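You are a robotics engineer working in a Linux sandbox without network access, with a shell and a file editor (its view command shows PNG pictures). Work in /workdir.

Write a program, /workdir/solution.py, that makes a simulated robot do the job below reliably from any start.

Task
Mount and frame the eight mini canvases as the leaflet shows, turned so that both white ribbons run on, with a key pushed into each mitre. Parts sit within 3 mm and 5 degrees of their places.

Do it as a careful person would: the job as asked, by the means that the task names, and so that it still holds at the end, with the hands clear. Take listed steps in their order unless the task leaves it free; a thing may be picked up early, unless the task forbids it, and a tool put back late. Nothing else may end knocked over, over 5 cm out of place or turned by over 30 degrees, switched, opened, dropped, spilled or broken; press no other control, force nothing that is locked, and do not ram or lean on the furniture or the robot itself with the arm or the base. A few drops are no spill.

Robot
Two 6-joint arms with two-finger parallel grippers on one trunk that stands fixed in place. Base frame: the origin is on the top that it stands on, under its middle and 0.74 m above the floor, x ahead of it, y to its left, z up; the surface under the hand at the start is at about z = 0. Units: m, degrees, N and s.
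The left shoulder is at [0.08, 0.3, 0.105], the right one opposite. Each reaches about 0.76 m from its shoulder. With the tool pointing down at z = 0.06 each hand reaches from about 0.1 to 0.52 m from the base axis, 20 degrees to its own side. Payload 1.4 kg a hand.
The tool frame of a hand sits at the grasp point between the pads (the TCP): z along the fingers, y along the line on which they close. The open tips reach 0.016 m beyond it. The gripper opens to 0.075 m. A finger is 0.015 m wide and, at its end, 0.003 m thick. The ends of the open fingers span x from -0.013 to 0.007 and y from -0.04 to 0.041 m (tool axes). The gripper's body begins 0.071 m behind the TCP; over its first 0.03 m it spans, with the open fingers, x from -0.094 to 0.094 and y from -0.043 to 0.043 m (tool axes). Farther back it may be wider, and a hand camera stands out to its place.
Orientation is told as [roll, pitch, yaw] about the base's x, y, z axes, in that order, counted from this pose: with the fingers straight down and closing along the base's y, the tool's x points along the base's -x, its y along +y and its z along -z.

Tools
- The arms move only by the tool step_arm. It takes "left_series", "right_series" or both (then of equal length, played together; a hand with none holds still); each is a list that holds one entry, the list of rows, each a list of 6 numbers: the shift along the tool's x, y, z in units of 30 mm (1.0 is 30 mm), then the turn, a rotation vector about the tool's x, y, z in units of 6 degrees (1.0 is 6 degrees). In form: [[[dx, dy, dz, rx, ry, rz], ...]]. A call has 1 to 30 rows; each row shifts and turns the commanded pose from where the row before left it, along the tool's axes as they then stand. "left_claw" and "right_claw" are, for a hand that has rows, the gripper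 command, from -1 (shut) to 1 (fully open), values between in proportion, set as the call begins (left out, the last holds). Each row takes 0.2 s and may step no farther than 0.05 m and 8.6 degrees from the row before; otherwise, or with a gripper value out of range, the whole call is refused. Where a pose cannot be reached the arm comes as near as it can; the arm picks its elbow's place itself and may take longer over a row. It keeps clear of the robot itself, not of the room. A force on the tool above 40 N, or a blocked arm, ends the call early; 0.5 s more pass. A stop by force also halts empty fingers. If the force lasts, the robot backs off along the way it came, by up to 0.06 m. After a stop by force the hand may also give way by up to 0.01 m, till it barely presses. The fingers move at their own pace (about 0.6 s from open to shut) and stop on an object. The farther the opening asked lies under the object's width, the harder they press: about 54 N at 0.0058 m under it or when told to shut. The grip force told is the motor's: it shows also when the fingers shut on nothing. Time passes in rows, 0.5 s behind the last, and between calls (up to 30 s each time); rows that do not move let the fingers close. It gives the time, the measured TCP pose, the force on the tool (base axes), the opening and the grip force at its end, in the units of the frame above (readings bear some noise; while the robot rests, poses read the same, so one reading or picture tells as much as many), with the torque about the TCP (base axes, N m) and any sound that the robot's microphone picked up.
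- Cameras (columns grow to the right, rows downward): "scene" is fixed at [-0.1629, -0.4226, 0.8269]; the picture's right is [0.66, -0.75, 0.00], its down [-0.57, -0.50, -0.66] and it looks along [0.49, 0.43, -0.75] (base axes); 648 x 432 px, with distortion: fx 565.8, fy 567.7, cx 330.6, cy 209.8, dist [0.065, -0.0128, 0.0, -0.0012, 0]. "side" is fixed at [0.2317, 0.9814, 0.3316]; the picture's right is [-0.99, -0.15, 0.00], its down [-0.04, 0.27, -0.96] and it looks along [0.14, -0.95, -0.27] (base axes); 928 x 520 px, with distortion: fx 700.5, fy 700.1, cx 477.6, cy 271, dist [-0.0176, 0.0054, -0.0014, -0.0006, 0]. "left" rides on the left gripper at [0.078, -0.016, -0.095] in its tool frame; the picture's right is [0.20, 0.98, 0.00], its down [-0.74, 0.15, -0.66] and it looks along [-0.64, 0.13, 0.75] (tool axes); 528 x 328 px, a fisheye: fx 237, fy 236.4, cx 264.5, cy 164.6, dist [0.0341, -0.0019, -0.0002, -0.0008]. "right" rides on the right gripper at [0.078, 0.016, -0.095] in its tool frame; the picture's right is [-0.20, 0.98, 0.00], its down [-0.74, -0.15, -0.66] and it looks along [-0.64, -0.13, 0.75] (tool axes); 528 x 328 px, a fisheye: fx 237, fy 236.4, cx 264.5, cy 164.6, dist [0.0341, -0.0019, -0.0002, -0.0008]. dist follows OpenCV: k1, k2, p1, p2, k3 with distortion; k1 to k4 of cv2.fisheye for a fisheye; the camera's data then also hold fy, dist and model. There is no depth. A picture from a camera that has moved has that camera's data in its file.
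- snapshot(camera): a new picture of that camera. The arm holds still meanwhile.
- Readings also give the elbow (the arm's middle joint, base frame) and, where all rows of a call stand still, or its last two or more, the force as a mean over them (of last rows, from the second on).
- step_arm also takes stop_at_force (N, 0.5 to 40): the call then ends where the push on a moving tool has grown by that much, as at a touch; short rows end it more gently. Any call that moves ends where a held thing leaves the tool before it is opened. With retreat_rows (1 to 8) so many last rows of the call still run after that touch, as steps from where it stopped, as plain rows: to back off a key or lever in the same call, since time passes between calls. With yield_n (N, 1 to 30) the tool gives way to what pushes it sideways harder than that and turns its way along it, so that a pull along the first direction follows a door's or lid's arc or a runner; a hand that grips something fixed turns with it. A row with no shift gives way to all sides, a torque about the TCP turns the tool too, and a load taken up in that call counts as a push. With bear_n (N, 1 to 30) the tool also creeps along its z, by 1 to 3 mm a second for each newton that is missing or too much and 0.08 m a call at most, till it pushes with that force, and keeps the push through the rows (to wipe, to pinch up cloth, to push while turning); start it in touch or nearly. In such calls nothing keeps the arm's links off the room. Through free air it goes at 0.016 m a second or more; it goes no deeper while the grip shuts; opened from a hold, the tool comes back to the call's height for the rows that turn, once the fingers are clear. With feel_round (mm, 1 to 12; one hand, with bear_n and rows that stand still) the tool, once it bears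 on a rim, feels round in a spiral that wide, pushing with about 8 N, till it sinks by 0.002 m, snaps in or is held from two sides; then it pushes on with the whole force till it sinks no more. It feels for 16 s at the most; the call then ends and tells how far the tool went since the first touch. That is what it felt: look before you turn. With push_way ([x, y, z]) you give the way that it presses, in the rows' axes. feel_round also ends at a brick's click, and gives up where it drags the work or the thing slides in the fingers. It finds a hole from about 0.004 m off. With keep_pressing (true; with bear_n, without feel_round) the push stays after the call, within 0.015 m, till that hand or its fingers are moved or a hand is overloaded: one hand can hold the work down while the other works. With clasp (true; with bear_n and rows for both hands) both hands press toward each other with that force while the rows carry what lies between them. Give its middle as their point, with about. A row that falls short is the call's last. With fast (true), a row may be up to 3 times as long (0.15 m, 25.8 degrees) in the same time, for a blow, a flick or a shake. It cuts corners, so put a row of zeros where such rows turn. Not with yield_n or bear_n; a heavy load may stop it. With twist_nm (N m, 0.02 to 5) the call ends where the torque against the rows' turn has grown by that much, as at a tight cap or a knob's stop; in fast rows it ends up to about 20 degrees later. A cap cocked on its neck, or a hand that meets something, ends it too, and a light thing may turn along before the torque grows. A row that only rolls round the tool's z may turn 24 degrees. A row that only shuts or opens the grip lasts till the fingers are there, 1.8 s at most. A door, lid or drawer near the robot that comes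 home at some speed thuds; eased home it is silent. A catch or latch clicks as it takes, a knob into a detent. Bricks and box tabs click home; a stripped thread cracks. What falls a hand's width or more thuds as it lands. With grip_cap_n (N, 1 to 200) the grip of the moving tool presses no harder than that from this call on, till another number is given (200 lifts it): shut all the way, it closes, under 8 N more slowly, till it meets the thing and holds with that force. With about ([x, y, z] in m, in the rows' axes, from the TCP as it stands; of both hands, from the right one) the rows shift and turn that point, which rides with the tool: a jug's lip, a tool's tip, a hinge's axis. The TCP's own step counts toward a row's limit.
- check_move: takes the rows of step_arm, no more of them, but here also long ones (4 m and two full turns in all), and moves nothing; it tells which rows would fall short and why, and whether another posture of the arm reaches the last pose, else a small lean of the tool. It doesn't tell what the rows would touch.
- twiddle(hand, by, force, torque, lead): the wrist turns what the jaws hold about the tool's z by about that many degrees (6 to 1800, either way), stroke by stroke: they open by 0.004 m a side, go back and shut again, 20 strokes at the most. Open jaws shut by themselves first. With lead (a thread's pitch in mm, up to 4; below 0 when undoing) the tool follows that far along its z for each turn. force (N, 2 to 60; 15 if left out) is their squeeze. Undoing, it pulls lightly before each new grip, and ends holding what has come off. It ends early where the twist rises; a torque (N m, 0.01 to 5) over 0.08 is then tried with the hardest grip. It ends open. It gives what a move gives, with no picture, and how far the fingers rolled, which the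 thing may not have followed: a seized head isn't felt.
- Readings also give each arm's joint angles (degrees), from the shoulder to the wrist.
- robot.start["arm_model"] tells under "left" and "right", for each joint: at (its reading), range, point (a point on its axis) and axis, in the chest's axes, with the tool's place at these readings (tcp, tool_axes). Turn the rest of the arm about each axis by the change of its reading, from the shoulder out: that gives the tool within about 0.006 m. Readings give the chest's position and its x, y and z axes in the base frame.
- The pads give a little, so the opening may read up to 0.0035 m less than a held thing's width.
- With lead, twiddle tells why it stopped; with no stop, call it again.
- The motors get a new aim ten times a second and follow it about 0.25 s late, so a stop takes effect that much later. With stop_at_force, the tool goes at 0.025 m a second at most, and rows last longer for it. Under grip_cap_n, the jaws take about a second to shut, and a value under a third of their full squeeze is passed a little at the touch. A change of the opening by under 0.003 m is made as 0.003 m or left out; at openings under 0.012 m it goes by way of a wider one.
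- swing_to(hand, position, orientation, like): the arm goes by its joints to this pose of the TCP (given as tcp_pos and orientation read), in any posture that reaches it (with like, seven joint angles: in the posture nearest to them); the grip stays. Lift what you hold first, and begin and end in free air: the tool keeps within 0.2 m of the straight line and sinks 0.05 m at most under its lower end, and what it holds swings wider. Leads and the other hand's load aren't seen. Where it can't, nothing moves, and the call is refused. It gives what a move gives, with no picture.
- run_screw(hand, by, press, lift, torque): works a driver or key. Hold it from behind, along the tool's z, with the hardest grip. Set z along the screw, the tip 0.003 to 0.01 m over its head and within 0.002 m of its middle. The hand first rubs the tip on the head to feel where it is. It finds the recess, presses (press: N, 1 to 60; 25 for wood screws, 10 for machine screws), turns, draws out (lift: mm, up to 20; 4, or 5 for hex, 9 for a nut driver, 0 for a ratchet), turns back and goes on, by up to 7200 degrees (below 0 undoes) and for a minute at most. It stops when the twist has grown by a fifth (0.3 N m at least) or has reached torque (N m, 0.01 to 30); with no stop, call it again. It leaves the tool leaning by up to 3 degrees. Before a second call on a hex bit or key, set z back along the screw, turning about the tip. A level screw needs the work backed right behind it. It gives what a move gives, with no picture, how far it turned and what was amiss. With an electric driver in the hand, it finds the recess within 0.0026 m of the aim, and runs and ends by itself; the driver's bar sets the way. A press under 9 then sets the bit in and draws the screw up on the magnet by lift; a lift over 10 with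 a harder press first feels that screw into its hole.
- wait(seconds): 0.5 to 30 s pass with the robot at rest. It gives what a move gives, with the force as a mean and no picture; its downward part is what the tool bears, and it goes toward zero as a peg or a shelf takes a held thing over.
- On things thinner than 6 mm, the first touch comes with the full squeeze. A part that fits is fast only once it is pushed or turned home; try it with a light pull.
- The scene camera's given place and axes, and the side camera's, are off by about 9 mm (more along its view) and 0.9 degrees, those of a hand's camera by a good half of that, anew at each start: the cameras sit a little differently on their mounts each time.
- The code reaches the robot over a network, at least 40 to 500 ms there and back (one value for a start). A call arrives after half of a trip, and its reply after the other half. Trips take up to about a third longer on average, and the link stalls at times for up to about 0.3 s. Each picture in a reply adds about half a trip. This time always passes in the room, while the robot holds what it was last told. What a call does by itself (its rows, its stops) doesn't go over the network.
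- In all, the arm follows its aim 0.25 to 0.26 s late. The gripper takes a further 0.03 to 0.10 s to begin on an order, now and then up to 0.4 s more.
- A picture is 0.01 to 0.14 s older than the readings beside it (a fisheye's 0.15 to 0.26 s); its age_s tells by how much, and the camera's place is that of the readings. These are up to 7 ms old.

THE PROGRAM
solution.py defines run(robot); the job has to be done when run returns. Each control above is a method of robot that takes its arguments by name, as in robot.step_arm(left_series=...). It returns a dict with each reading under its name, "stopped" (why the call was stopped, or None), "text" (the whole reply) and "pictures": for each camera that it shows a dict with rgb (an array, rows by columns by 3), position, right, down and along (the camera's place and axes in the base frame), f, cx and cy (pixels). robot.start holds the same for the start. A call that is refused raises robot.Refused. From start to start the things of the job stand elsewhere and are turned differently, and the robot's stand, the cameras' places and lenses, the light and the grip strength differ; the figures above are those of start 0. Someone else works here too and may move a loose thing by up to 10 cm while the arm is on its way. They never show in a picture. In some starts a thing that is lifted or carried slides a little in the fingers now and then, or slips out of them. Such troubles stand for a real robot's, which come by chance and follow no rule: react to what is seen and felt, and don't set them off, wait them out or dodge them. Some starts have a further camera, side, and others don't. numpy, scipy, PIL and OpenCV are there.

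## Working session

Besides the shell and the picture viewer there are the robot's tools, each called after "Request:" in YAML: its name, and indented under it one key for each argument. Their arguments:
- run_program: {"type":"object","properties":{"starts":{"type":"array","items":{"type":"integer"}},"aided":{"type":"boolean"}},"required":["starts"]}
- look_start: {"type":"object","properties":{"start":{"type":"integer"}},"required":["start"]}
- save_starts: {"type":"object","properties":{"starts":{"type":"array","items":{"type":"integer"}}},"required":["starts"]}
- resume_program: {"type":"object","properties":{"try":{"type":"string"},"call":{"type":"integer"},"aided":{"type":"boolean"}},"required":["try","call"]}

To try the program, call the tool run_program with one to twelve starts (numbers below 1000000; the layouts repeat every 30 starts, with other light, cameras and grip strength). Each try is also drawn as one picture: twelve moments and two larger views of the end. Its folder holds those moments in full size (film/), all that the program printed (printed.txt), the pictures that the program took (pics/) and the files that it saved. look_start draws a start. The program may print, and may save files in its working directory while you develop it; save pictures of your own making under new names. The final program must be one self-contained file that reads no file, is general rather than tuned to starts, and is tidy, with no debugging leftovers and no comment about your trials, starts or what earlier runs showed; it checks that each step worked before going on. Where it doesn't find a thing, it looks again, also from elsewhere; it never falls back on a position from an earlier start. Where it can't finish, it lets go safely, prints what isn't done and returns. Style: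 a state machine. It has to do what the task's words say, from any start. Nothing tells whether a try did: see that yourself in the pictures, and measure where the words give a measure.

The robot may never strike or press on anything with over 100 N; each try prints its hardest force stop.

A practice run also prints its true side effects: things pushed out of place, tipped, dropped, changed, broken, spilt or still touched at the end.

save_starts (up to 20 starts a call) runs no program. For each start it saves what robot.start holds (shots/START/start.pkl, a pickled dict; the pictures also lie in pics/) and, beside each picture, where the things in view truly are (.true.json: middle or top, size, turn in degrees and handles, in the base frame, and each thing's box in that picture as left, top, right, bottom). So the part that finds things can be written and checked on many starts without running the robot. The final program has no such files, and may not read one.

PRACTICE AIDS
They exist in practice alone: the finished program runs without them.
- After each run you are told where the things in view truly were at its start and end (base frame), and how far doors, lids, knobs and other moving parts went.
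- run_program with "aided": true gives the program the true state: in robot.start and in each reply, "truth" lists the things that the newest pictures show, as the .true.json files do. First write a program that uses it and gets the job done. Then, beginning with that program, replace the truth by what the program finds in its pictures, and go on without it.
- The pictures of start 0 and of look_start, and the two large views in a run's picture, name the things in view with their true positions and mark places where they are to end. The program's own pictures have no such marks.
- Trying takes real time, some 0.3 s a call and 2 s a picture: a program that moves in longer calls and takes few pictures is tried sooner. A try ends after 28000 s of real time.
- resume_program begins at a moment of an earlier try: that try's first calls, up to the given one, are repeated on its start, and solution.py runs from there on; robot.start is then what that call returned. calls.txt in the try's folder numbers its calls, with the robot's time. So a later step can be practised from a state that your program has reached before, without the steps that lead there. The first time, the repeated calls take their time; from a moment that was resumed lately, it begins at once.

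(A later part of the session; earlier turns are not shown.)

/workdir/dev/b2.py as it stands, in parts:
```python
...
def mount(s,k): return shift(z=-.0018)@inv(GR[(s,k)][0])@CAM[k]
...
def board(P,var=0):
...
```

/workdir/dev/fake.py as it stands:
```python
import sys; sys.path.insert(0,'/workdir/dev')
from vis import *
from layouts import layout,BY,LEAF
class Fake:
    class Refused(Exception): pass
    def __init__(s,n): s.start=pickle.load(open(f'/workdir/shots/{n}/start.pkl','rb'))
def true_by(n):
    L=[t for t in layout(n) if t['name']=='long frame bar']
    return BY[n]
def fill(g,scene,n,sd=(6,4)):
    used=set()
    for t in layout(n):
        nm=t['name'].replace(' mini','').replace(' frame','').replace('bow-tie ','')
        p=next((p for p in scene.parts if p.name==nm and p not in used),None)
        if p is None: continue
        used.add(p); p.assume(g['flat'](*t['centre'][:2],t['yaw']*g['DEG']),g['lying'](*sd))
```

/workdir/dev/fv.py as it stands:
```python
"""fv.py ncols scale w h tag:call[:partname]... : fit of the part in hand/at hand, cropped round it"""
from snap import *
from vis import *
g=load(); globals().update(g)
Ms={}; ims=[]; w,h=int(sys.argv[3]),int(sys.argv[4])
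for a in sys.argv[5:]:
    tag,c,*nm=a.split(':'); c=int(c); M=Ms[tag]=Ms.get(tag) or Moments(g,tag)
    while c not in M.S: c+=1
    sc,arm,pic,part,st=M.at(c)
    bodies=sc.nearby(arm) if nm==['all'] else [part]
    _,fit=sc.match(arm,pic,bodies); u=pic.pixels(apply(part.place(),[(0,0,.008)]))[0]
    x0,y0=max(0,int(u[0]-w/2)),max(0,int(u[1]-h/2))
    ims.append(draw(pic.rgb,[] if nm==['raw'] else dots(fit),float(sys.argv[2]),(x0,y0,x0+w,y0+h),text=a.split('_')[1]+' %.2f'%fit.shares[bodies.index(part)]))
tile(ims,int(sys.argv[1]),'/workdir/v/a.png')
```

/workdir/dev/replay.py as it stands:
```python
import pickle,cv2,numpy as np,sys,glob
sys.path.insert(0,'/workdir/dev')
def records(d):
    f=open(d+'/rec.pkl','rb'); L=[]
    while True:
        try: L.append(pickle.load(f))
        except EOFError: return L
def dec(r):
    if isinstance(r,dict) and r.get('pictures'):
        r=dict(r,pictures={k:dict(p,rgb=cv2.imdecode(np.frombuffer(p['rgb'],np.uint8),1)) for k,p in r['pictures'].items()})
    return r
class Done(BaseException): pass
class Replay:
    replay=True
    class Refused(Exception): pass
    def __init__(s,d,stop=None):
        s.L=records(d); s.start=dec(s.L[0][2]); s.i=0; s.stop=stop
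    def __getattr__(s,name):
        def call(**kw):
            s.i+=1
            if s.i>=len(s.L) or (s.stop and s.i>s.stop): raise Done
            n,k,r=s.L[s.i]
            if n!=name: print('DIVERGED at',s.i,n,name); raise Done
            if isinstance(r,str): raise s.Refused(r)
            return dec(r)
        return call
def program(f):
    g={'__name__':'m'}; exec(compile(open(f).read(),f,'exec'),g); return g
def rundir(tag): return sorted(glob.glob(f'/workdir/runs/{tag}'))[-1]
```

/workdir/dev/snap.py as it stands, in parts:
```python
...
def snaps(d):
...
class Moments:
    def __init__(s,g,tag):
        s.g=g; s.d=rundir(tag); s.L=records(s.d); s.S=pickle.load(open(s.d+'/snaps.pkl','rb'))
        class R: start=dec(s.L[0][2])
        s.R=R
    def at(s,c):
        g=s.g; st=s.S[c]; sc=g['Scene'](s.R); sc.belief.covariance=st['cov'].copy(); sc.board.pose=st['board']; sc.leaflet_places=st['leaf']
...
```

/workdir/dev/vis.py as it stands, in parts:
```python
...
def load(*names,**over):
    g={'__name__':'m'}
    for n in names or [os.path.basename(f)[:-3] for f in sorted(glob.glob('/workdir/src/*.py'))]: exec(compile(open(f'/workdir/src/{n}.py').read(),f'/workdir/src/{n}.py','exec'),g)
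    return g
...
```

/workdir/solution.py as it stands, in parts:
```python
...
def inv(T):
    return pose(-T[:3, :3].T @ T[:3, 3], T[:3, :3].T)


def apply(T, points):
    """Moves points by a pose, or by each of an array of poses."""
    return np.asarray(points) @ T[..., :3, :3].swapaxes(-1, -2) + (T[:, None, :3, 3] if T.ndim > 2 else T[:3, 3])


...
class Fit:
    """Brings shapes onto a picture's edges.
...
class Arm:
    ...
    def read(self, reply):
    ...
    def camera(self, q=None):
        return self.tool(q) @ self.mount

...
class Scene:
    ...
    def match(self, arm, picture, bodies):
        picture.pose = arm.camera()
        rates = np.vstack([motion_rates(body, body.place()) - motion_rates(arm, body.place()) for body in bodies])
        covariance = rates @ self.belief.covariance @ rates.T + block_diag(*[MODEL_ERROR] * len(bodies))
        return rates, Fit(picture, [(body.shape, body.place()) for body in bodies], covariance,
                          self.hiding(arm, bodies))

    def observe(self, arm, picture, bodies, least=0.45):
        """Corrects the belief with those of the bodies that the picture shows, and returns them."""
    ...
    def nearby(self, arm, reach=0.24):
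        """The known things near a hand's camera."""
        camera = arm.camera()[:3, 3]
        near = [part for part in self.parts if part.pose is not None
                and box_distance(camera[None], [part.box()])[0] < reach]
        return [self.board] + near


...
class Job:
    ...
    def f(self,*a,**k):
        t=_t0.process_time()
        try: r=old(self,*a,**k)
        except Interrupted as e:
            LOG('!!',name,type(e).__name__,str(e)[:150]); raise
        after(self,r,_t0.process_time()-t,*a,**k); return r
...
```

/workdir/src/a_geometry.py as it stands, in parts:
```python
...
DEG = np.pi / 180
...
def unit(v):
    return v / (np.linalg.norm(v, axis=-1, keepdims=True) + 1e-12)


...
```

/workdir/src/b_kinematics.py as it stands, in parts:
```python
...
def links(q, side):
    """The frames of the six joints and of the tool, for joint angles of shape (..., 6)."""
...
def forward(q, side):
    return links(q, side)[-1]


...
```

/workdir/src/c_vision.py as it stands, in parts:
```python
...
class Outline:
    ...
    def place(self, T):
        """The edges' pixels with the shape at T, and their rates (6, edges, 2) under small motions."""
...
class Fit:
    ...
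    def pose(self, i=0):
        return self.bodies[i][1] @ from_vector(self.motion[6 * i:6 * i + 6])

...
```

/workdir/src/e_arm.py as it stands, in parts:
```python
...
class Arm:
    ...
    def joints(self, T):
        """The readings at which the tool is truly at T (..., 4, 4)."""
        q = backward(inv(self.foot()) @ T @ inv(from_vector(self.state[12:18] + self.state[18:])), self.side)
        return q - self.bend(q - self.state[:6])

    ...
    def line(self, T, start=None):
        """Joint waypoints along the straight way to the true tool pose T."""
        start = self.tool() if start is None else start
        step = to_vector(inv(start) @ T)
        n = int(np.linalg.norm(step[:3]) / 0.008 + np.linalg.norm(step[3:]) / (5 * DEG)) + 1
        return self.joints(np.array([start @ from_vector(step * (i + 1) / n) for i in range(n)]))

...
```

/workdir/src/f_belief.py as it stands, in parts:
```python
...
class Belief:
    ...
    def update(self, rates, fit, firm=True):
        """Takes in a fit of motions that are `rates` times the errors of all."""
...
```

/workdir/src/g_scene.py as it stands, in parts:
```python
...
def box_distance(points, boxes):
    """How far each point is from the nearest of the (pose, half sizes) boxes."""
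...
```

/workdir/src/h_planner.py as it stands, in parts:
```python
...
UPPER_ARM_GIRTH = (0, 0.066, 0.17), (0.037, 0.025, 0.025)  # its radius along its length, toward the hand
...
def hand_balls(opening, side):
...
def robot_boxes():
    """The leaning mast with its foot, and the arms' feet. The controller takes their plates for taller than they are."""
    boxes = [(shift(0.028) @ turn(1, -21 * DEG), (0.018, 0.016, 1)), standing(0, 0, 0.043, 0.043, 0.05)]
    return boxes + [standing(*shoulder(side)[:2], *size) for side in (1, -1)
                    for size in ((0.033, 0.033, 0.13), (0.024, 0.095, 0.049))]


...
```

```bash
cd /workdir; cat runs/018_start9/out.txt | cut -c1-520
```

```text
[0 0s] choose -> approach key (0.374 -0.302 0.000 y-52 t0) right cost 0.01 pitch 0 seat (0.239 -0.170 0.028 y-45 t0) sb0 
[2 848s] approach -> descend [ -0.92   0.93 -50.54   0.65   0.28  -0.14] 
[4 851s] descend -> grip [-1.56 -0.33 -0.23  0.12 -0.10 -0.07] 
[5 854s] grip -> lift 0.0227 
[7 856s] lift -> bring  
[9 860s] bring -> aim key (0.238 -0.172 0.067 y-45 t0) right cost 0.00 pitch 0 seat (0.240 -0.170 0.028 y-45 t0) sb0 
[28 885s] aim -> _press [ 0.79 -1.26  6.48 -1.19 -0.06 -0.51] m0 n7 [-1.9 -0.9  0.3] 
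[28 885s] before (1.5, 0) [ 0.79 -1.26  6.48 -1.19 -0.06 -0.51]
[29 904s] None time_s: 904.3 | left_tcp_pos: [0.2775, 0.3035, 0.2606] | left_orientation: [1.4, -40.3, -0.7] | left_ft_force: [-0.5, 0.3, 1.0] | left_mean force: [0.08, -0.01, 0.18] | left_moment: [-0.05, 0.0, 0.0] | left_grip_width: 0.0123 | left_gripper_force: 0.0 | left_joint angles: [-0.1, -30.5, 0.0, 100.6, 69.6, 90.9, -0.6] | left_elbow: [-0.0539, 0.3, 0.3318] | right_tcp_pos: [0.2442, -0.1699, 0.0516] | right_orientation: [-1.0, 2.7, 47.1] | right_
[29 904s] read [ 0.86 -0.46  0.25 -1.29 -0.04 -0.66] [-1.7 -1.3  8.6]
[30 904s] seen [ 0.64 -0.86  0.23 -1.34 -0.07 -0.73]
[32 906s] resumed [ 0.52 -0.91  0.46 -1.30 -0.09 -0.78]
[37 914s] release -> choose [ 0.60 -0.68  0.53  0.13 -0.13  0.01] m0 n0 [ 0.2 -0.6 -1.9] 
[37 914s] choose -> approach key (0.426 -0.329 0.000 y-88 t0) right cost 0.03 pitch 0 seat (0.398 -0.171 0.028 y-135 t0) sb0 
[39 918s] approach -> descend [ -0.60  -1.31 -50.82   0.13  -0.21  -0.30] 
[41 921s] descend -> grip [ 0.62 -0.71 -0.01  0.02 -0.01  0.26] 
[42 924s] grip -> lift 0.0231 
[44 926s] lift -> bring  
[46 931s] bring -> aim key (0.399 -0.171 0.070 y-135 t0) right cost 0.02 pitch 0 seat (0.398 -0.171 0.028 y-135 t0) sb0 
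[57 945s] aim -> _press [-0.25  1.33 11.06  1.00 -0.34 -0.40] m0 n3 [-1.9  0.1  4.6] 
[57 945s] before (0, 1.5) [-0.25  1.33 11.06  1.00 -0.34 -0.40]
[58 963s] None time_s: 963.4 | left_tcp_pos: [0.2776, 0.3039, 0.2607] | left_orientation: [1.6, -40.4, -0.8] | left_ft_force: [0.4, 0.1, -0.3] | left_mean force: [0.16, 0.02, 0.34] | left_moment: [-0.03, -0.01, -0.01] | left_grip_width: 0.0123 | left_gripper_force: 0.2 | left_joint angles: [-0.1, -30.6, 0.0, 100.7, 69.5, 91.0, -0.7] | left_elbow: [-0.0539, 0.3, 0.3318] | right_tcp_pos: [0.3982, -0.1671, 0.0588] | right_orientation: [0.0, -0.6, -42.5] | ri
[58 963s] read [-1.23 -0.78 10.27  0.28  0.39 -0.25] [-2.5 -0.5  7.4]
[59 963s] seen [-0.62  0.87 11.53  0.53  0.45 -0.53]
[61 965s] resumed [-0.73  0.83 11.99  0.67  0.55 -0.47]
[69 976s] aim -> press [-0.53  0.22 11.91  0.42  0.23  0.22] m1 n0 [-2.4 -0.4  5.8] 
[72 981s] press -> aim [-2.31  0.71 20.34  0.47  1.01  0.18] m2 n0 [ 0.3  0.4 -1.3] 
[79 990s] aim -> press [ 0.25 -0.71  6.64 -0.59 -0.49  1.03] m2 n1 [-0.3 -0.8  1. ] 
[85 997s] press -> release [-0.14 -0.83  1.47 -0.62  0.23 -0.04] m2 n0 [ 3.7 -0.1 13.3] 
[88 1002s] release -> choose [-0.34 -0.83  1.54 -0.69  0.26  0.13] m2 n0 [ 0.4  0.8 -2.7] 
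[88 1002s] choose -> approach key (0.444 0.163 -0.000 y-68 t0) left cost 0.04 pitch 0 seat (0.240 0.118 0.028 y-135 t0) sb0 
[91 1011s] approach -> descend [ -3.82   3.04 -52.01   0.14  -0.51  -0.59] 
[93 1014s] descend -> grip [ 1.94  0.09 -0.70  0.11 -0.15  0.00] 
[94 1017s] grip -> lift 0.0231 
[96 1019s] lift -> bring  
[98 1024s] bring -> aim key (0.241 0.118 0.069 y-135 t0) left cost 0.00 pitch 0 seat (0.239 0.118 0.028 y-135 t0) sb0 
[107 1036s] aim -> _press [-1.19 -1.68  9.02 -0.60  0.20 -0.27] m0 n2 [-2.5  1.4  3.3] 
[107 1036s] before (-1.2, -1.2) [-1.19 -1.68  9.02 -0.60  0.20 -0.27]
[108 1055s] None time_s: 1055.3 | left_tcp_pos: [0.2339, 0.1243, 0.0598] | left_orientation: [0.7, 0.4, -42.5] | left_ft_force: [2.5, -2.8, 11.0] | left_mean force: [0.3, -0.16, 9.62] | left_moment: [0.0, 0.01, 0.04] | left_grip_width: 0.0231 | left_gripper_force: 52.3 | left_joint angles: [45.2, 6.5, 0.0, 112.8, 61.2, 90.7, 2.8] | left_elbow: [0.0951, 0.2649, 0.3671] | right_tcp_pos: [0.2776, -0.3037, 0.2596] | right_orientation: [-1.0, -39.8, 0.0] | right
[108 1055s] read [-1.20 -3.29  8.28  0.06  1.09  0.04] [ 2.5 -2.8 11. ]
[109 1055s] seen [-0.76 -2.64  8.86  0.16  1.09 -0.10]
[111 1057s] resumed [-0.72 -2.83  9.18  0.42  1.12 -0.10]
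[121 1071s] aim -> press [-0.10 -0.54  5.77 -0.99 -0.10 -0.08] m1 n1 [-0.2  1.   1.1] 
[123 1074s] press -> release [-0.10 -0.06 -0.28 -0.03 -0.06 -0.11] m1 n0 [ 2.5 -3.3  2.3] 
[126 1078s] release -> choose [-0.15 -0.42 -0.47  0.09 -0.12 -0.13] m1 n0 [-0.4  0.3 -1.8] 
[126 1078s] choose -> approach key (0.563 0.342 -0.000 y86 t0) left cost 1.26 pitch 28 seat (0.399 0.118 0.028 y135 t0) sb0 
[128 1083s] approach -> descend [  2.42   3.69 -51.36  -0.22   0.15   0.19] 
[132 1088s] descend -> grip [ 0.00 -1.64 -0.37  0.28  0.19 -0.11] 
[133 1090s] grip -> lift 0.0227 
[135 1092s] lift -> bring  
[137 1097s] bring -> aim key (0.398 0.117 0.068 y135 t1) left cost 0.19 pitch 28 seat (0.399 0.118 0.028 y135 t0) sb0 
[146 1109s]    MOVED key held [   8.46    0.17   26.83 -102.93 -102.50   39.51]
[146 1109s] aim -> _press [ 0.36 -0.78  7.83 14.43  0.27  1.26] m0 n2 [-3.2  1.3  1.3] 
[146 1109s] before (0, -2) [ 0.36 -0.78  7.83 14.43  0.27  1.26]
[147 1128s] None time_s: 1128.0 | left_tcp_pos: [0.397, 0.1146, 0.0514] | left_orientation: [-3.2, -29.1, 49.7] | left_ft_force: [0.1, -0.6, 8.7] | left_mean force: [-0.07, -0.75, 9.17] | left_moment: [0.08, 0.14, -0.01] | left_grip_width: 0.0227 | left_gripper_force: 51.3 | left_joint angles: [35.0, 21.2, 0.0, 96.2, 55.9, 118.6, 82.1] | left_elbow: [0.155, 0.234, 0.3509] | right_tcp_pos: [0.2774, -0.3044, 0.2591] | right_orientation: [-1.2, -39.9, 0.0] | r
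[147 1128s] read [-0.26 -0.76 -0.84 13.44  0.93  0.78] [ 0.1 -0.6  8.7]
[148 1128s]    MOVED key held [   6.67    0.21   29.57 -110.49 -110.08   29.68]
[148 1128s] seen [-0.26 -4.31 -1.25  0.14  0.93  0.92]
[150 1130s] resumed [-0.33 -4.13 -0.94  0.20  0.93  0.88]
[155 1137s] release -> choose [-0.14 -2.41 -1.66 -0.56  0.63  0.47] m0 n0 [ 0.3  0.3 -2.5] 
[155 1137s]    LOST key True
[155 1137s] choose -> search  
[157 1142s] search -> search missing key 
[159 1147s] search -> search missing key 
[161 1152s] search -> search missing key 
[164 1161s] search -> search missing key 
[167 1171s] search -> search missing key 
[169 1176s] search -> search missing key 
[172 1190s] search -> search missing key 
[175 1200s] search -> search missing key 
[177 1206s] search -> search missing key 
[179 1212s] search -> search missing key 
[182 1224s] search -> search missing key 
[184 1229s] search -> search missing key 
[184 1229s] choose -> search  
[186 1234s] search -> search missing key 
[188 1238s] search -> search missing key 
[190 1245s] search -> search missing key 
[193 1257s] search -> search missing key 
[196 1270s] search -> search missing key 
[198 1274s] search -> search missing key 
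[200 1280s] search -> search missing key 
[203 1290s] search -> search missing key 
[205 1297s] search -> search missing key 
[209 1311s] search -> search missing key 
[211 1317s] search -> search missing key 
[214 1329s] search -> search missing key 
[214 1329s] choose -> search  
[216 1334s] search -> search missing key 
[218 1339s] search -> search missing key 
[220 1346s] search -> search missing key 
[223 1357s] search -> search missing key 
[225 1361s] search -> search missing key 
[228 1372s] search -> search missing key 
[230 1379s] search -> search missing key 
[233 1389s] search -> search missing key 
[236 1398s] search -> search missing key 
[238 1403s] search -> search missing key 
[240 1410s] search -> search missing key 
[242 1414s] search -> search missing key 
[242 1414s] choose -> None  
```

```bash
cd /workdir/dev && export OMP_NUM_THREADS=1 OPENBLAS_NUM_THREADS=1 && python snap.py 018_start9 && cat > dep.py <<'E'
from snap import *
from vis import *
g=load(); globals().update(g)
for tag in sys.argv[2:]:
    M=Moments(g,tag); last=None; line=[]
    for c,st in M.S.items():
        i=st['part']
        if i is None: continue
        T,seat,h=st['parts'][i]
        if not h or st['stack'][0]!='look':
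            if line: print(tag[4:],' '.join(line)); line=[]
            continue
        sc,arm,pic,part,_=M.at(c)
        if part.kind!=sys.argv[1]: continue
        p=T[:3,3]
        if not line: p0=p; line=[str(c),arm.name[0]]; ray=unit(p-arm.mount[:3,3])
        s='%s%.1f'%(st['stack'][1][0],(p-p0)@ray*1e3)
        if st['stack'][1]=='press' : s+='[z%.1f]'%((part.place()[2,3]-(sc.board.pose@st['seat'])[2,3])*1e3)
        line.append(s)
E
python dep.py key 016_start0 016_start5 016_start9 018_start9
```

```text
018_start9 104
start0 460 l l0.0 b0.0 a-0.1 a-0.2 a-0.2 p-0.4[z-0.2]
start0 482 r l0.0 b0.2 a0.2 a0.2 a-2.4 a-2.4 a-2.4 a-2.4 p-2.5[z8.2] a-2.5 a-2.5 a-2.5 a-2.5 p-2.9[z9.1] a-3.0 a-3.0 a-3.0 a-3.0 p-3.1[z9.3] a-3.1 a-3.1 a-3.1 a-3.1 a-3.1 p-3.1[z9.6] a-3.1 a-3.1 a-3.1 a-3.1 a-3.1 a-3.1 a-3.1 a-3.1 p-3.4[z9.2] b-3.7
start0 572 r l0.0 b0.2 a0.4 a0.4 a0.4 a0.4 a0.4 p0.4[z-1.1]
start0 598 r l0.0 b0.2 a0.2 a0.2 a0.2 a0.2 a0.2 p0.2[z7.8] a0.1 a0.1 a0.1 a0.1 p0.0[z0.4]
start0 640 l l0.0 b0.0
start0 653 l l0.0 b0.0 a-0.0 a-0.1 a0.5 a0.5 a0.5 a0.5 a0.5 a1.0 a-1.4 a-1.4 a-1.4 p-1.4[z0.8]
start5 349 r l0.0 b0.2 a0.3 a0.3 a0.2 a0.2 p0.2[z-0.7]
start5 374 r l0.0 b0.2 a0.1 a0.1 a0.1 a0.1 p0.0[z-0.3]
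start5 397 r l0.0 b0.1 a0.0 a-0.0 a-0.1 a0.6 a0.5 a0.5 a0.5 p0.5[z0.1]
start9 454 r l0.0 b0.2 a0.3 a0.3 a0.3 a0.3 p0.2[z0.3]
start9 477 r l0.0 b0.1 a-0.0 a0.5 a0.5 a0.5 a0.5 a-1.0 a-1.0 a-1.2 a-1.3 p-1.4[z2.4] p-1.4[z2.5] p-1.3[z2.6] p-1.3[z2.3]
start9 519 l l0.0 b0.2 a0.1 a0.1 a0.1 a0.1 p-0.0[z1.5] p-0.0[z1.1]
start9 546 l l0.0 b0.1 a0.1 a-0.1 a-0.1 a-0.2 p-0.2[z9.1] a-0.1 a-0.1 a-0.2 p-0.1[z9.2] a-0.0 a-0.1 a-0.1 p-0.1[z9.3] a-0.1 a-0.2 a-0.2 a-0.2 a-0.2 p-0.2[z9.2] a-0.2 a-0.3 a-0.4 p-0.3[z0.1]Traceback (most recent call last):
  File "/workdir/dev/dep.py", line 13, in <module>
    sc,arm,pic,part,_=M.at(c)
                      ~~~~^^^
  File "/workdir/dev/snap.py", line 28, in at
    g=s.g; st=s.S[c]; sc=g['Scene'](s.R); sc.belief.covariance=st['cov'].copy(); sc.board.pose=st['board']; sc.leaflet_places=st['leaf']
                         ~~~~~~~~~~^^^^^
  File "/workdir/src/g_scene.py", line 38, in __init__
    self.arms = [Arm(robot, name, self.belief) for name in ("left", "right")]
                 ~~~^^^^^^^^^^^^^^^^^^^^^^^^^^
  File "/workdir/src/e_arm.py", line 38, in __init__
    self.nominal_mount = inv(forward(self.q, self.side)) @ Picture(robot.start["pictures"][name]).pose
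                                                                   ~~~~~~~~~~~~~~~~~~~~~~~^^^^^^
KeyError: 'left'
```

```bash
cd /workdir/dev && export OMP_NUM_THREADS=1 OPENBLAS_NUM_THREADS=1 && python - <<'E'
import re
s=open('snap.py').read()
s=s.replace("        class R: start=dec(s.L[0][2])\n","        class R: start=dec(s.L[0][2])\n        if len(R.start['pictures'])<2: R.start=program(s.d+'/solution.py')['_START']\n")
open('snap.py','w').write(s)
E
cat > dep2.py <<'E'
from snap import *
from vis import *
g=load(); globals().update(g)
for tag in sys.argv[1:]:
    M=Moments(g,tag); line=[]
    for c,st in list(M.S.items()):
        i=st['part']
        if i is None or i<12: continue
        T,seat,h=st['parts'][i]
        if not h:
            if line: print(tag[4:],' '.join(line),fin); line=[]
            if st['stack'][1]!='descend': continue
        sc,arm,pic,part,_=M.at(c)
        if not h:
            sc.observe(arm,pic,[part])
            ray=unit(-apply(inv(part.pose),arm.camera()[:3,3])); _,t=sc.match(arm,pic,[part]); C=t.covariance.copy(); C[:3,:3]+=np.outer(ray,ray)*9e-6
            l=Fit(pic,t.bodies,C,t.others); pre='d%.1f'%(l.motion[:3]@ray*1e3); continue
        ray=unit(-apply(inv(part.place()),arm.camera()[:3,3]))
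        if not line: p0=T[:3,3]; line=[str(c),arm.name[0],pre]; fin=''
        sofar=(T[:3,3]-p0)@unit(p0-arm.mount[:3,3])*1e3
        if st['stack'][1] in('lift','bring'):
            _,t=sc.match(arm,pic,[part]); C=t.covariance.copy(); C[:3,:3]+=np.outer(ray,ray)*9e-6
            l=Fit(pic,t.bodies,C,t.others); line.append('%s%.1f(%.2f)'%(st['stack'][1][0],l.motion[:3]@ray*1e3+sofar,l.shares[0]))
        if st['stack'][1]=='press':
            sc.observe(arm,pic,[b for b in sc.nearby(arm) if b is not part]); z=(part.place()[2,3]-(sc.board.pose@st['seat'])[2,3])*1e3
            fin+=' %s%.1f'%('rim' if z>5 else 'need',(z-9.4*(z>5))/-ray[2]+sofar)
E
python dep2.py 016_start0 016_start5 016_start9 018_start9
```

```text
start0 460 l d0.8 l-0.5(0.62) b-0.2(0.80)  need-0.6
start0 482 r d0.6 l1.1(0.74) b-0.1(0.53) b-3.7(0.33)  rim-3.9 rim-2.9 rim-2.9 rim-2.9 rim-3.2
start0 572 r d0.3 l1.3(0.75) b2.5(0.59)  need-1.2
start0 598 r d-0.4 l0.5(0.70) b0.7(0.54)  rim-1.4 need0.2
start0 640 l d0.3 l0.4(0.85) b0.4(0.65) 
start0 653 l d0.6 l-0.0(0.65) b-0.3(0.79)  need0.3
start5 349 r d-0.0 l0.6(0.70) b0.5(0.63)  need-0.6
start5 374 r d0.1 l0.5(0.73) b0.1(0.72)  need-0.3
start5 397 r d0.4 l0.1(0.72) b-0.1(0.68)  need0.3
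start9 454 r d-0.1 l0.4(0.69) b1.3(0.65)  need0.6
start9 477 r d0.2 l-0.0(0.77) b-0.1(0.84)  need1.9 need1.7 need1.8 need1.6
start9 519 l d0.8 l0.7(0.67) b-0.0(0.68)  need1.7 need1.6
start9 546 l d0.3 l0.3(0.72) b0.2(0.83)  rim-0.1 rim0.1 rim-0.1 rim-0.2 need0.2
start9 7 r d-0.0 l-0.3(0.72) b0.6(0.75)  need0.6
start9 44 r d0.4 l-0.5(0.80) b-0.4(0.84)  rim2.6 rim2.5 need1.8 need1.4 need1.1
start9 96 l d0.9 l1.5(0.60) b1.0(0.62)  rim-0.5 need-0.4
start9 135 l d0.3 l0.4(0.62) b0.6(0.83)  need1.5
```

```bash
cd /workdir/dev && export OMP_NUM_THREADS=1 OPENBLAS_NUM_THREADS=1 && python fv.py 2 2.2 360 260 018_start9:41:all 018_start9:57:all 018_start9:85:all 018_start9:107:all
```

```text
(no output)
```

View /workdir/v/a.png

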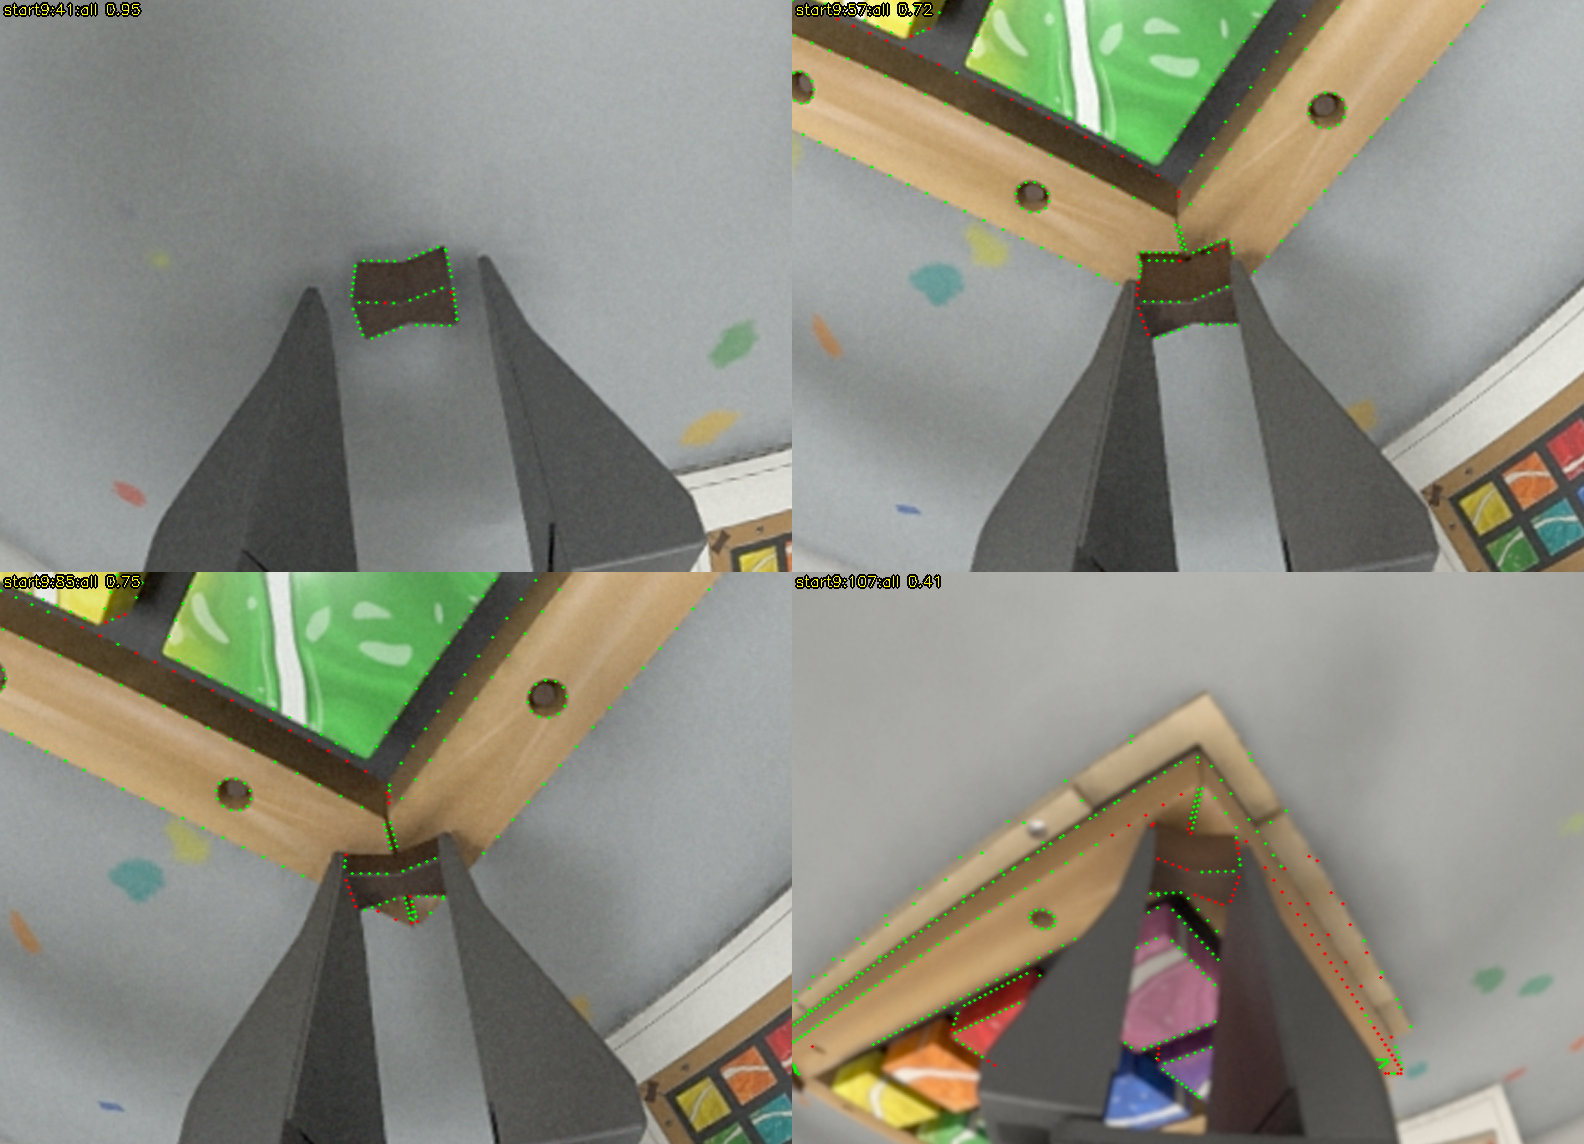

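```bash
cd /workdir && grep -H -B3 "!!" runs/01[0-6]*/out.txt | grep -v "fell short\|NoWay" | grep -B3 "!!" | cut -c6-210 | head -60; grep -c "grip -> lift" runs/01[0-6]*/out.txt | awk -F: '{s+=$2} END {print s, NR}'; grep -H "MOVED.*held" runs/01[0-6]*/out.txt | grep -v key | cut -c6-80
```

```text
013_start0/out.txt-[197 373s] search -> search missing  
013_start0/out.txt-[197 373s] choose -> approach green canvas (0.104 0.152 -0.000 y-177 t0) left cost 0.35 pitch 10 seat (0.351 -0.023 0.022 y-90 t0) sb2 
013_start0/out.txt-[198 373s] REFUSED step_arm row 1 steps farther than a row can; nothing moved
013_start0/out.txt:[199 375s] !! approach Interrupted row 1 steps farther than a row can; nothing moved

013_start0/out.txt-[368 714s] choose -> approach green canvas (0.104 0.152 -0.001 y-177 t0) left cost 1.36 pitch 20 seat (0.351 -0.023 0.022 y-90 t0) sb7 
013_start0/out.txt-[371 723s] approach -> descend [-57.59   5.83 -92.38   0.63  -2.62  -6.45] 
013_start0/out.txt-[377 726s] REFUSED step_arm row 3 steps farther than a row can; nothing moved
013_start0/out.txt:[378 728s] !! descend Interrupted row 3 steps farther than a row can; nothing moved

013_start0/out.txt-[548 1056s] search -> search missing teal 
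013_start0/out.txt-[550 1058s] search -> search missing teal 
013_start0/out.txt-[551 1058s] REFUSED step_arm row 1 steps farther than a row can; nothing moved
013_start0/out.txt:[552 1059s] !! search Interrupted row 1 steps farther than a row can; nothing moved

016_start13/out.txt-[394 662s] descend -> grip [-0.06 -0.98 -1.27  0.14  0.04 -0.10] 
016_start13/out.txt-[395 664s] grip -> lift 0.0255 
016_start13/out.txt-[397 666s] lift -> bring  
016_start13/out.txt:[399 670s] !! bring Interrupted stopped in row 7 (right hand): the held thing left the tool; the commanded pose is now the measured one
99 26
016_start13/out.txt:[118 226s]    MOVED yellow canvas held [   0.09    0.03
016_start5/out.txt:[127 235s]    MOVED orange canvas held [   0.06    0.17 
016_start5/out.txt:[157 284s]    MOVED purple canvas held [   6.04    0.01 
016_start5/out.txt:[232 409s]    MOVED green canvas held [  6.54   0.64  25
016_start9/out.txt:[58 175s]    MOVED red canvas held [  -0.94    0.07   23
016_start9/out.txt:[280 564s]    MOVED purple canvas held [ -8.10  -0.08  2
016_start9/out.txt:[434 820s]    MOVED long bar held [ -12.90    0.24   38.
```

```bash
cd /workdir && tail -42 runs/016_start5/out.txt | cut -c1-170; cat dev/why.py; cat dev/near.py | head -30
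```

```text
[425 696s] REFUSED swing_to it found no way there; nothing moved
[425 696s] !! descend Interrupted the arm fell short or lost its load
[425 696s] recover -> search  
[425 696s] choose -> approach key (0.126 -0.347 0.000 y119 t0) right cost 2.19 pitch 32 STAGE (0.192 -0.545 0.000 y-162 t0) sb2 
[427 699s] approach -> descend [ -0.02   1.78 -48.09  -0.97  -0.51   0.29] 
[429 701s] REFUSED swing_to it found no way there; nothing moved
[429 701s] !! descend Interrupted the arm fell short or lost its load
[430 703s] recover -> search  
[430 703s] choose -> approach key (0.126 -0.347 0.000 y119 t0) right cost 2.59 pitch 20 STAGE (0.091 -0.510 0.000 y100 t0) sb3 
[432 705s] approach -> descend [ -1.00   2.39 -45.71   0.08   0.10   0.84] 
[434 708s] !! descend Interrupted the arm fell short or lost its load
[435 710s] recover -> search  
[435 710s] choose -> approach key (0.126 -0.347 0.000 y119 t0) right cost 2.52 pitch 32 STAGE (0.192 -0.545 0.000 y-162 t0) sb4 
[437 713s] approach -> descend [  2.05   0.26 -49.63   0.17   0.66   0.14] 
[441 717s] REFUSED swing_to it found no way there; nothing moved
[441 717s] !! descend Interrupted the arm fell short or lost its load
[442 720s] recover -> search  
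[442 720s] choose -> approach key (0.126 -0.347 0.000 y119 t0) right cost 2.63 pitch 32 STAGE (0.151 -0.413 0.000 y101 t0) sb5 
[444 722s] approach -> descend [ -2.48   2.95 -48.90  -0.31  -1.58  -0.31] 
[446 724s] REFUSED swing_to it found no way there; nothing moved
[446 724s] !! descend Interrupted the arm fell short or lost its load
[447 726s] recover -> search  
[447 726s] choose -> approach key (0.126 -0.347 0.000 y119 t0) right cost 2.71 pitch 20 STAGE (0.091 -0.510 0.000 y100 t0) sb6 
[449 728s] approach -> descend [  2.60   2.75 -44.91  -0.74   0.70   1.06] 
[451 731s] !! descend Interrupted the arm fell short or lost its load
[452 733s] recover -> search  
[452 733s] choose -> approach key (0.126 -0.347 0.000 y119 t0) right cost 3.12 pitch 32 STAGE (0.163 -0.123 0.000 y-153 t0) sb7 
[454 736s] approach -> descend [  3.12  -0.99 -49.95   0.61  -0.02   0.04] 
[456 738s] REFUSED swing_to it found no way there; nothing moved
[456 738s] !! descend Interrupted the arm fell short or lost its load
[456 738s] recover -> search  
[456 738s] choose -> approach key (0.126 -0.347 0.000 y120 t0) right cost 2.14 pitch 32 STAGE (0.151 -0.413 0.000 y101 t0) sb8 
[458 740s] approach -> descend [ -3.30   1.38 -46.51  -1.05   0.86  -0.51] 
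[460 742s] REFUSED swing_to it found no way there; nothing moved
[460 742s] !! descend Interrupted the arm fell short or lost its load
[461 744s] recover -> search  
[461 744s] choose -> approach key (0.126 -0.347 0.001 y119 t0) right cost 3.00 pitch 42 STAGE (0.112 -0.498 0.000 y33 t0) sb9 
[463 746s] approach -> descend [ -1.17   2.07 -49.50   0.18  -1.44   0.00] 
[465 748s] REFUSED swing_to it found no way there; nothing moved
[465 748s] !! descend Interrupted the arm fell short or lost its load
[466 751s] recover -> search  
[466 751s] choose -> None  
from fake import *
g=load(); globals().update(g)
for s in map(int,sys.argv[1:]):
    R=Fake(s); j=Job(R); sc=j.scene; sc.board.assume(flat(.271 if s==23 else .321,BY[s],0),lying(10,1)); sc.leaflet_places=(LEAF.get(s,0)+np.array([-3,3]))*MM; fill(g,sc,s)
    j.survey=sv=Survey.__new__(Survey); sv.scene=sc; sv.map=grid(np.arange(0.05, 0.6, CELL), np.arange(-0.6, 0.6, CELL)); sv.bare=sv.map[...,1]<BY[s]+.33
    for kind in ('canvas','short bar','long bar','key'):
        todo=[p for p in sc.parts if p.kind==kind and p.pose is not None]
        while todo:
            p=min(todo,key=lambda p:Planner(sc,p,j.free_seats(p)).direct().cost); c=j.plan(p)
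            if not np.isfinite(c.cost) or p.detours>3:
                P=Planner(sc,p,j.free_seats(p))
                print(s,p.name,p.pose[:2,3].round(3),round(yaw_of(p.pose)/DEG),'det',p.detours,'dist',[round(np.linalg.norm(p.pose[:2,3]-shoulder(a.side)[:2]),3) for a in sc.arms],
                  'take',[(int(np.isfinite(P.costs(a,p.pose[None],P.grips,True,False)).sum()),int(np.isfinite(P.costs(a,p.pose[None],P.grips,True)).sum())) for a in sc.arms],
                  'put',[(int(np.isfinite(P.costs(a,P.goals,P.grips,False,False)).sum()),int(np.isfinite(P.costs(a,P.goals,P.grips,False)).sum())) for a in sc.arms],P.goals[0,:2,3].round(3))
                c=c._replace(seat=j.free_seats(p)[0])
            if c.seat is None: p.pose=c.goal; p.detours+=1
            else: p.seat=c.seat; p.pose=sc.board.pose@p.seat; todo.remove(p)
from fake import *
globals().update(load())
p=dict(hx=24,hy=95,top=49,sr=35,sz=100,r0=36,r1=25,r2=20,r3=30,r4=45,lean=21,pr=6,pox=43,lowr=34,lowz=39,fr=13,cr=5,br=9); p={k:v*1e-3 for k,v in p.items()}
def body(q,side,opening):
    M=np.diag([1,side,1,1.]); FR=M@np.stack(links(q,side),1)@M; n=len(FR); H=hand_balls(round(opening,3),1)
    P=apply(FR[:,6],H[:,:3]); r=H[:,3]+np.r_[[p['br']]*6,0,0,p['cr'],0,[p['fr']]*(len(H)-10)]
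    W=apply(FR[:,3],ARM_BALLS[3][:,:3]); P=np.concatenate([P,W],1); r=np.r_[r,ARM_BALLS[3][:,3]]
    def bd(b): return (box_distance(P.reshape(-1,3),[b]).reshape(n,-1)-r)
    loc=(P-FR[:,1,None,:3,3])@FR[:,1,:3,:3]; z=np.clip(loc[...,2],0,.264)
    upper=np.linalg.norm(loc-z[...,None]*(0,0,1),axis=-1)-np.interp(z,np.linspace(0,.264,5),[p['r%d'%i] for i in range(5)])-r
    def col(y,R,top): return np.linalg.norm(P-np.stack([P[...,0]*0+(.06 if y else 0),P[...,0]*0+y,np.minimum(P[...,2],top)],-1),axis=-1)-R-r
    return np.min([bd(standing(.06,.3,p['hx'],p['hy'],p['top'])),bd(standing(.06,-.3,p['hx'],p['hy'],p['top'])),col(-.3,p['sr'],p['sz']),col(.3,p['sr'],p['sz']),upper,
       bd((shift(p['pox'])@turn(1,-21*DEG),(p['pr'],p['pr'],1))),bd(standing(0,0,p['lowr'],p['lowr'],p['lowz']))],(0,2))
for s in range(30):
    R=Fake(s); sc=Scene(R); fill(globals(),sc,s)
    for pt in sc.parts:
        if pt.pose is None: continue
        d=[np.linalg.norm(pt.pose[:2,3]-shoulder(a.side)[:2]) for a in sc.arms]
        if min(d)>.17 and np.linalg.norm(pt.pose[:2,3])>.12: continue
        G,c=grips(pt.kind,TIP_HEIGHT[pt.kind]); o=[]
        for a in sc.arms:
            q=backward(pick_poses(pt.pose@G),a.side); ok=np.isfinite(strain(q).max(-1))
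            if not ok.any(): o.append('-'); continue
            gp=np.array([body(q[i],a.side,float(grip_width(pt,G[i]))+.008).min() for i in np.flatnonzero(ok)]); i=np.flatnonzero(ok)[gp.argmax()]
            o.append('%.0f(p%.0f)'%(gp.max()*1e3,np.degrees(np.arcsin(G[i][2,0]))))
        print(s,pt.name,pt.pose[:2,3].round(3),np.round(d,3),*o)
```

```bash
cd /workdir/dev && export OMP_NUM_THREADS=1 OPENBLAS_NUM_THREADS=1 && cat > t8.py <<'E'
from snap import *
from vis import *
g=load(); globals().update(g)
M=Moments(g,'016_start5')
for c in (427,432,437,463):
    sc,arm,pic,part,st=M.at(c)
    k=c+1
    while 'out of reach' not in str(M.L[k][2].get('text','') if isinstance(M.L[k][2],dict) else ''): k+=1
    r=M.L[k][2]; t=r['text']; print(c,k,[l for l in t.split('\n') if 'reach' in l],r['right_tcp_pos'],r['right_orientation'],r['right_joint angles'],r['right_grip_width'],r['right_ft_force'])
    T=part.pose@st['grip']; q=arm.joints(T); print('  want',forward(q,-1)[:3,3].round(4),(q/DEG).round(1),'true',T[:3,3].round(4))
    for name,qq in (('want',q),('read',np.delete(r['right_joint angles'],2)*DEG)):
        H=hand_balls(round(r['right_grip_width'],3),-1); P=apply(forward(qq,-1),H[:,:3])
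        print('  ',name,[ (round((box_distance(P,[b])-H[:,3]).min()*1e3), int((box_distance(P,[b])-H[:,3]).argmin())) for b in robot_boxes()[4:]],end=' ')
        U=links(qq,-1)[1]; loc=apply(inv(U),P); al=np.clip(loc[:,2],0,.17); own=np.hypot(np.hypot(loc[:,0],loc[:,1]),loc[:,2]-al)-np.interp(al,*UPPER_ARM_GIRTH)-H[:,3]; print('upper',round(own.min()*1e3),own.argmin())
E
python t8.py; python near.py
```

```text
427 428 ["right hand out of reach, approached as far as the arm can: row 2 (row 2: the arm would meet the robot's body; short by 0.007 m and 1.0 degrees)"] [0.1212, -0.374, 0.0514] [-0.3, 29.6, -76.6] [-64.7, 2.4, 0.0, 132.4, 74.4, 84.5, 10.3] 0.027 [-1.0, -1.4, 1.6]
  want [ 0.1166 -0.3595  0.0236] [-63.4   3.6 138.9  66.8  84.6  10.8] true [ 0.1268 -0.352   0.0266]
   want [(18, 11), (9, 47)] upper 10 8
   read [(33, 11), (18, 23)] upper 22 8
432 433 ["right hand out of reach, approached as far as the arm can: row 1 (row 1: the arm would meet the robot's body; short by 0.01 m and 1.0 degrees)"] [0.1234, -0.3718, 0.0657] [-1.0, 17.6, -76.2] [-61.2, -11.7, 0.0, 134.4, 74.6, 86.5, 14.3] 0.027 [1.3, -2.7, 0.5]
  want [ 0.1172 -0.3589  0.0254] [-60.8 -10.9 143.8  64.2  86.4  14.2] true [ 0.1265 -0.3502  0.0272]
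   want [(12, 8), (9, 41)] upper 5 8
   read [(34, 11), (21, 11)] upper 23 8
437 440 ["right hand out of reach, approached as far as the arm can: row 1 (row 1: the arm would meet the robot's body; short by 0.005 m and 0.0 degrees)"] [0.1193, -0.3718, 0.0452] [-0.7, 29.8, -75.3] [-63.9, 3.0, 0.0, 133.5, 72.9, 85.1, 9.9] 0.027 [0.4, -2.8, -0.2]
  want [ 0.1167 -0.3589  0.0234] [-63.3   3.5 139.1  66.7  84.5  10.8] true [ 0.1268 -0.3518  0.0266]
   want [(17, 11), (9, 47)] upper 10 8
   read [(31, 11), (16, 29)] upper 19 8
463 464 ["right hand out of reach, approached as far as the arm can: row 4 (row 4: the arm would meet the robot's body; short by 0.006 m and 0.0 degrees)"] [0.1203, -0.377, 0.0412] [-0.7, 38.8, -75.8] [-65.4, 13.9, 0.0, 129.4, 75.3, 84.2, 8.1] 0.027 [-0.1, 0.0, 2.8]
  want [ 0.1159 -0.3602  0.0218] [-64.5  14.9 134.8  69.6  83.8   8.6] true [ 0.1275 -0.3533  0.0259]
   want [(17, 11), (7, 47)] upper 16 8
   read [(34, 11), (17, 11)] upper 25 8
0 green canvas [0.106 0.154] [0.153 0.456] 45(p32) 52(p-36)
0 red canvas [ 0.14  -0.215] [0.521 0.117] 41(p-48) 37(p42)
0 key [0.135 0.239] [0.097 0.544] 29(p42) 23(p-48)
1 orange canvas [0.144 0.173] [0.152 0.48 ] 53(p32) 69(p-43)
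1 key [ 0.108 -0.409] [0.711 0.119] - 10(p32)
2 purple canvas [ 0.159 -0.337] [0.645 0.106] -22(p-43) 31(p42)
2 yellow canvas [ 0.157 -0.214] [0.523 0.13 ] 52(p-48) 51(p42)
3 green canvas [0.131 0.441] [0.158 0.744] 47(p32) -
3 red canvas [0.114 0.021] [0.284 0.326] 52(p-28) 58(p-28)
3 short bar [0.154 0.185] [0.149 0.494] 43(p20) 55(p-43)
4 orange canvas [0.131 0.425] [0.144 0.728] 36(p32) -
4 key [ 0.048 -0.084] [0.384 0.216] 23(p10) 25(p-48)
5 green canvas [ 0.132 -0.203] [0.508 0.121] 36(p-48) 26(p42)
5 yellow canvas [ 0.038 -0.46 ] [0.76  0.162] - 46(p32)
5 key [ 0.125 -0.348] [0.651 0.081] -30(p-48) 12(p42)
6 purple canvas [0.099 0.013] [0.29  0.315] 36(p-48) 37(p-48)
6 orange canvas [0.146 0.18 ] [0.148 0.488] 46(p32) 56(p-48)
6 yellow canvas [ 0.158 -0.196] [0.506 0.143] 62(p-48) 59(p32)
7 green canvas [ 0.125 -0.154] [0.459 0.16 ] 63(p-43) 53(p32)
7 short bar [ 0.159 -0.365] [0.672 0.118] -0(p-48) 27(p42)
7 key [ 0.095 -0.438] [0.739 0.142] - 24(p20)
8 yellow canvas [ 0.133 -0.439] [0.743 0.157] - 46(p32)
9 purple canvas [ 0.112 -0.159] [0.462 0.15 ] 54(p-43) 45(p32)
9 orange canvas [0.219 0.273] [0.161 0.595] 82(p42) 92(p-48)
10 green canvas [0.067 0.144] [0.156 0.444] 19(p10) 30(p-48)
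10 orange canvas [0.187 0.219] [0.151 0.534] 60(p42) 76(p-48)
10 yellow canvas [ 0.109 -0.027] [0.331 0.277] 44(p20) 59(p-48)
11 green canvas [ 0.133 -0.164] [0.47  0.154] 61(p-43) 52(p32)
11 key [ 0.154 -0.306] [0.613 0.094] 23(p-48) 28(p42)
12 green canvas [0.132 0.192] [0.13  0.497] 38(p42) 47(p-43)
12 yellow canvas [ 0.165 -0.178] [0.489 0.161] 69(p32) 67(p32)
13 purple canvas [ 0.185 -0.338] [0.65  0.131] 25(p-48) 51(p42)
13 orange canvas [0.134 0.172] [0.148 0.478] 39(p-0) 45(p-48)
14 green canvas [0.212 0.262] [0.157 0.582] 73(p32) 72(p-48)
14 yellow canvas [ 0.201 -0.356] [0.671 0.152] 12(p-48) 68(p32)
14 key [ 0.087 -0.072] [0.373 0.23 ] 38(p-0) 48(p-48)
15 orange canvas [0.171 0.35 ] [0.122 0.659] 31(p42) 22(p-48)
15 yellow canvas [ 0.155 -0.205] [0.514 0.134] 40(p-48) 53(p42)
16 purple canvas [ 0.173 -0.309] [0.619 0.113] 8(p-48) 36(p42)
16 green canvas [0.17  0.374] [0.133 0.683] 40(p42) -6(p-48)
16 yellow canvas [ 0.196 -0.212] [0.53  0.162] 71(p-48) 82(p32)
17 purple canvas [ 0.143 -0.221] [0.528 0.115] 23(p-48) 38(p42)
18 key [ 0.142 -0.31 ] [0.615 0.083] 10(p-48) 19(p42)
18 key [ 0.187 -0.289] [0.603 0.127] 53(p-48) 60(p42)
19 red canvas [ 0.216 -0.269] [0.59  0.159] 96(p-48) 82(p42)
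19 short bar [0.203 0.217] [0.165 0.536] 80(p32) -32(p42)
21 purple canvas [ 0.145 -0.206] [0.513 0.127] 26(p-48) 42(p42)
21 green canvas [0.211 0.353] [0.16 0.67] 76(p42) 44(p-48)
21 key [0.164 0.191] [0.151 0.502] 59(p20) 57(p-48)
22 purple canvas [ 0.144 -0.368] [0.673 0.108] -17(p-48) 19(p42)
22 green canvas [0.152 0.166] [0.163 0.475] 59(p32) 69(p-48)
23 green canvas [0.143 0.414] [0.141 0.719] 41(p42) -
23 orange canvas [-0.003  0.199] [0.119 0.503] 25(p42) 31(p-43)
23 yellow canvas [ 0.176 -0.234] [0.546 0.133] 53(p42) 57(p42)
23 key [ 0.112 -0.019] [0.323 0.286] 45(p20) 48(p-43)
24 green canvas [0.144 0.419] [0.146 0.724] 42(p42) -
25 purple canvas [ 0.146 -0.197] [0.504 0.134] 42(p42) 46(p42)
25 green canvas [0.144 0.242] [0.102 0.548] 30(p42) 20(p-48)
25 red canvas [ 0.106 -0.007] [0.31  0.297] 46(p-48) 39(p-48)
26 orange canvas [ 0.09  -0.051] [0.352 0.251] 33(p20) 55(p-43)
26 yellow canvas [ 0.127 -0.167] [0.472 0.149] 57(p-43) 48(p32)
26 key [ 0.162 -0.227] [0.537 0.125] 49(p-48) 53(p42)
27 blue canvas [0.147 0.234] [0.109 0.541] 34(p42) 40(p-48)
27 green canvas [0.173 0.321] [0.115 0.631] 41(p42) 7(p-48)
27 red canvas [ 0.199 -0.353] [0.668 0.149] 45(p-48) 54(p32)
28 green canvas [0.157 0.221] [0.125 0.53 ] 42(p42) 48(p-48)
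28 key [0.083 0.026] [0.275 0.327] 25(p-48) 21(p20)
29 short bar [ 0.151 -0.216] [0.524 0.124] 34(p-48) 28(p42)
```

```bash
cd /workdir/dev && export OMP_NUM_THREADS=1 OPENBLAS_NUM_THREADS=1 && cat shots.py; python - <<'E'
import pickle
S=pickle.load(open('/workdir/runs/016_start13/snaps.pkl','rb')); print([c for c in S if c>395])
E
python shots.py 016_start13 3 1 0,0,528,328 402 404 406 409 411 414
```

```text
"""shots.py rundir ncols scale x0,y0,x1,y1 call..."""
from replay import *
from vis import *
L=records(rundir(sys.argv[1])); crop=[int(v) for v in sys.argv[4].split(',')]; ims=[]
for c in map(int,sys.argv[5:]):
    while L[c][0]!='snapshot': c+=1
    p=list(dec(L[c][2])['pictures'].values())[0]
    ims.append(draw(p['rgb'],[],float(sys.argv[3]),crop,text=str(c)))
tile(ims,int(sys.argv[2]),'/workdir/v/a.png')
[397, 401, 403, 405, 407, 409, 411, 414, 417, 419, 421, 424, 426, 429, 431, 433, 435, 437, 439, 441, 444, 446, 448, 451, 453, 455, 458, 461, 463, 466, 469, 471, 473, 475, 477, 480, 483, 486, 488, 490, 492, 494, 497, 499, 501, 504, 507, 511, 513, 516, 518, 520, 522, 527, 530, 533, 535]
```

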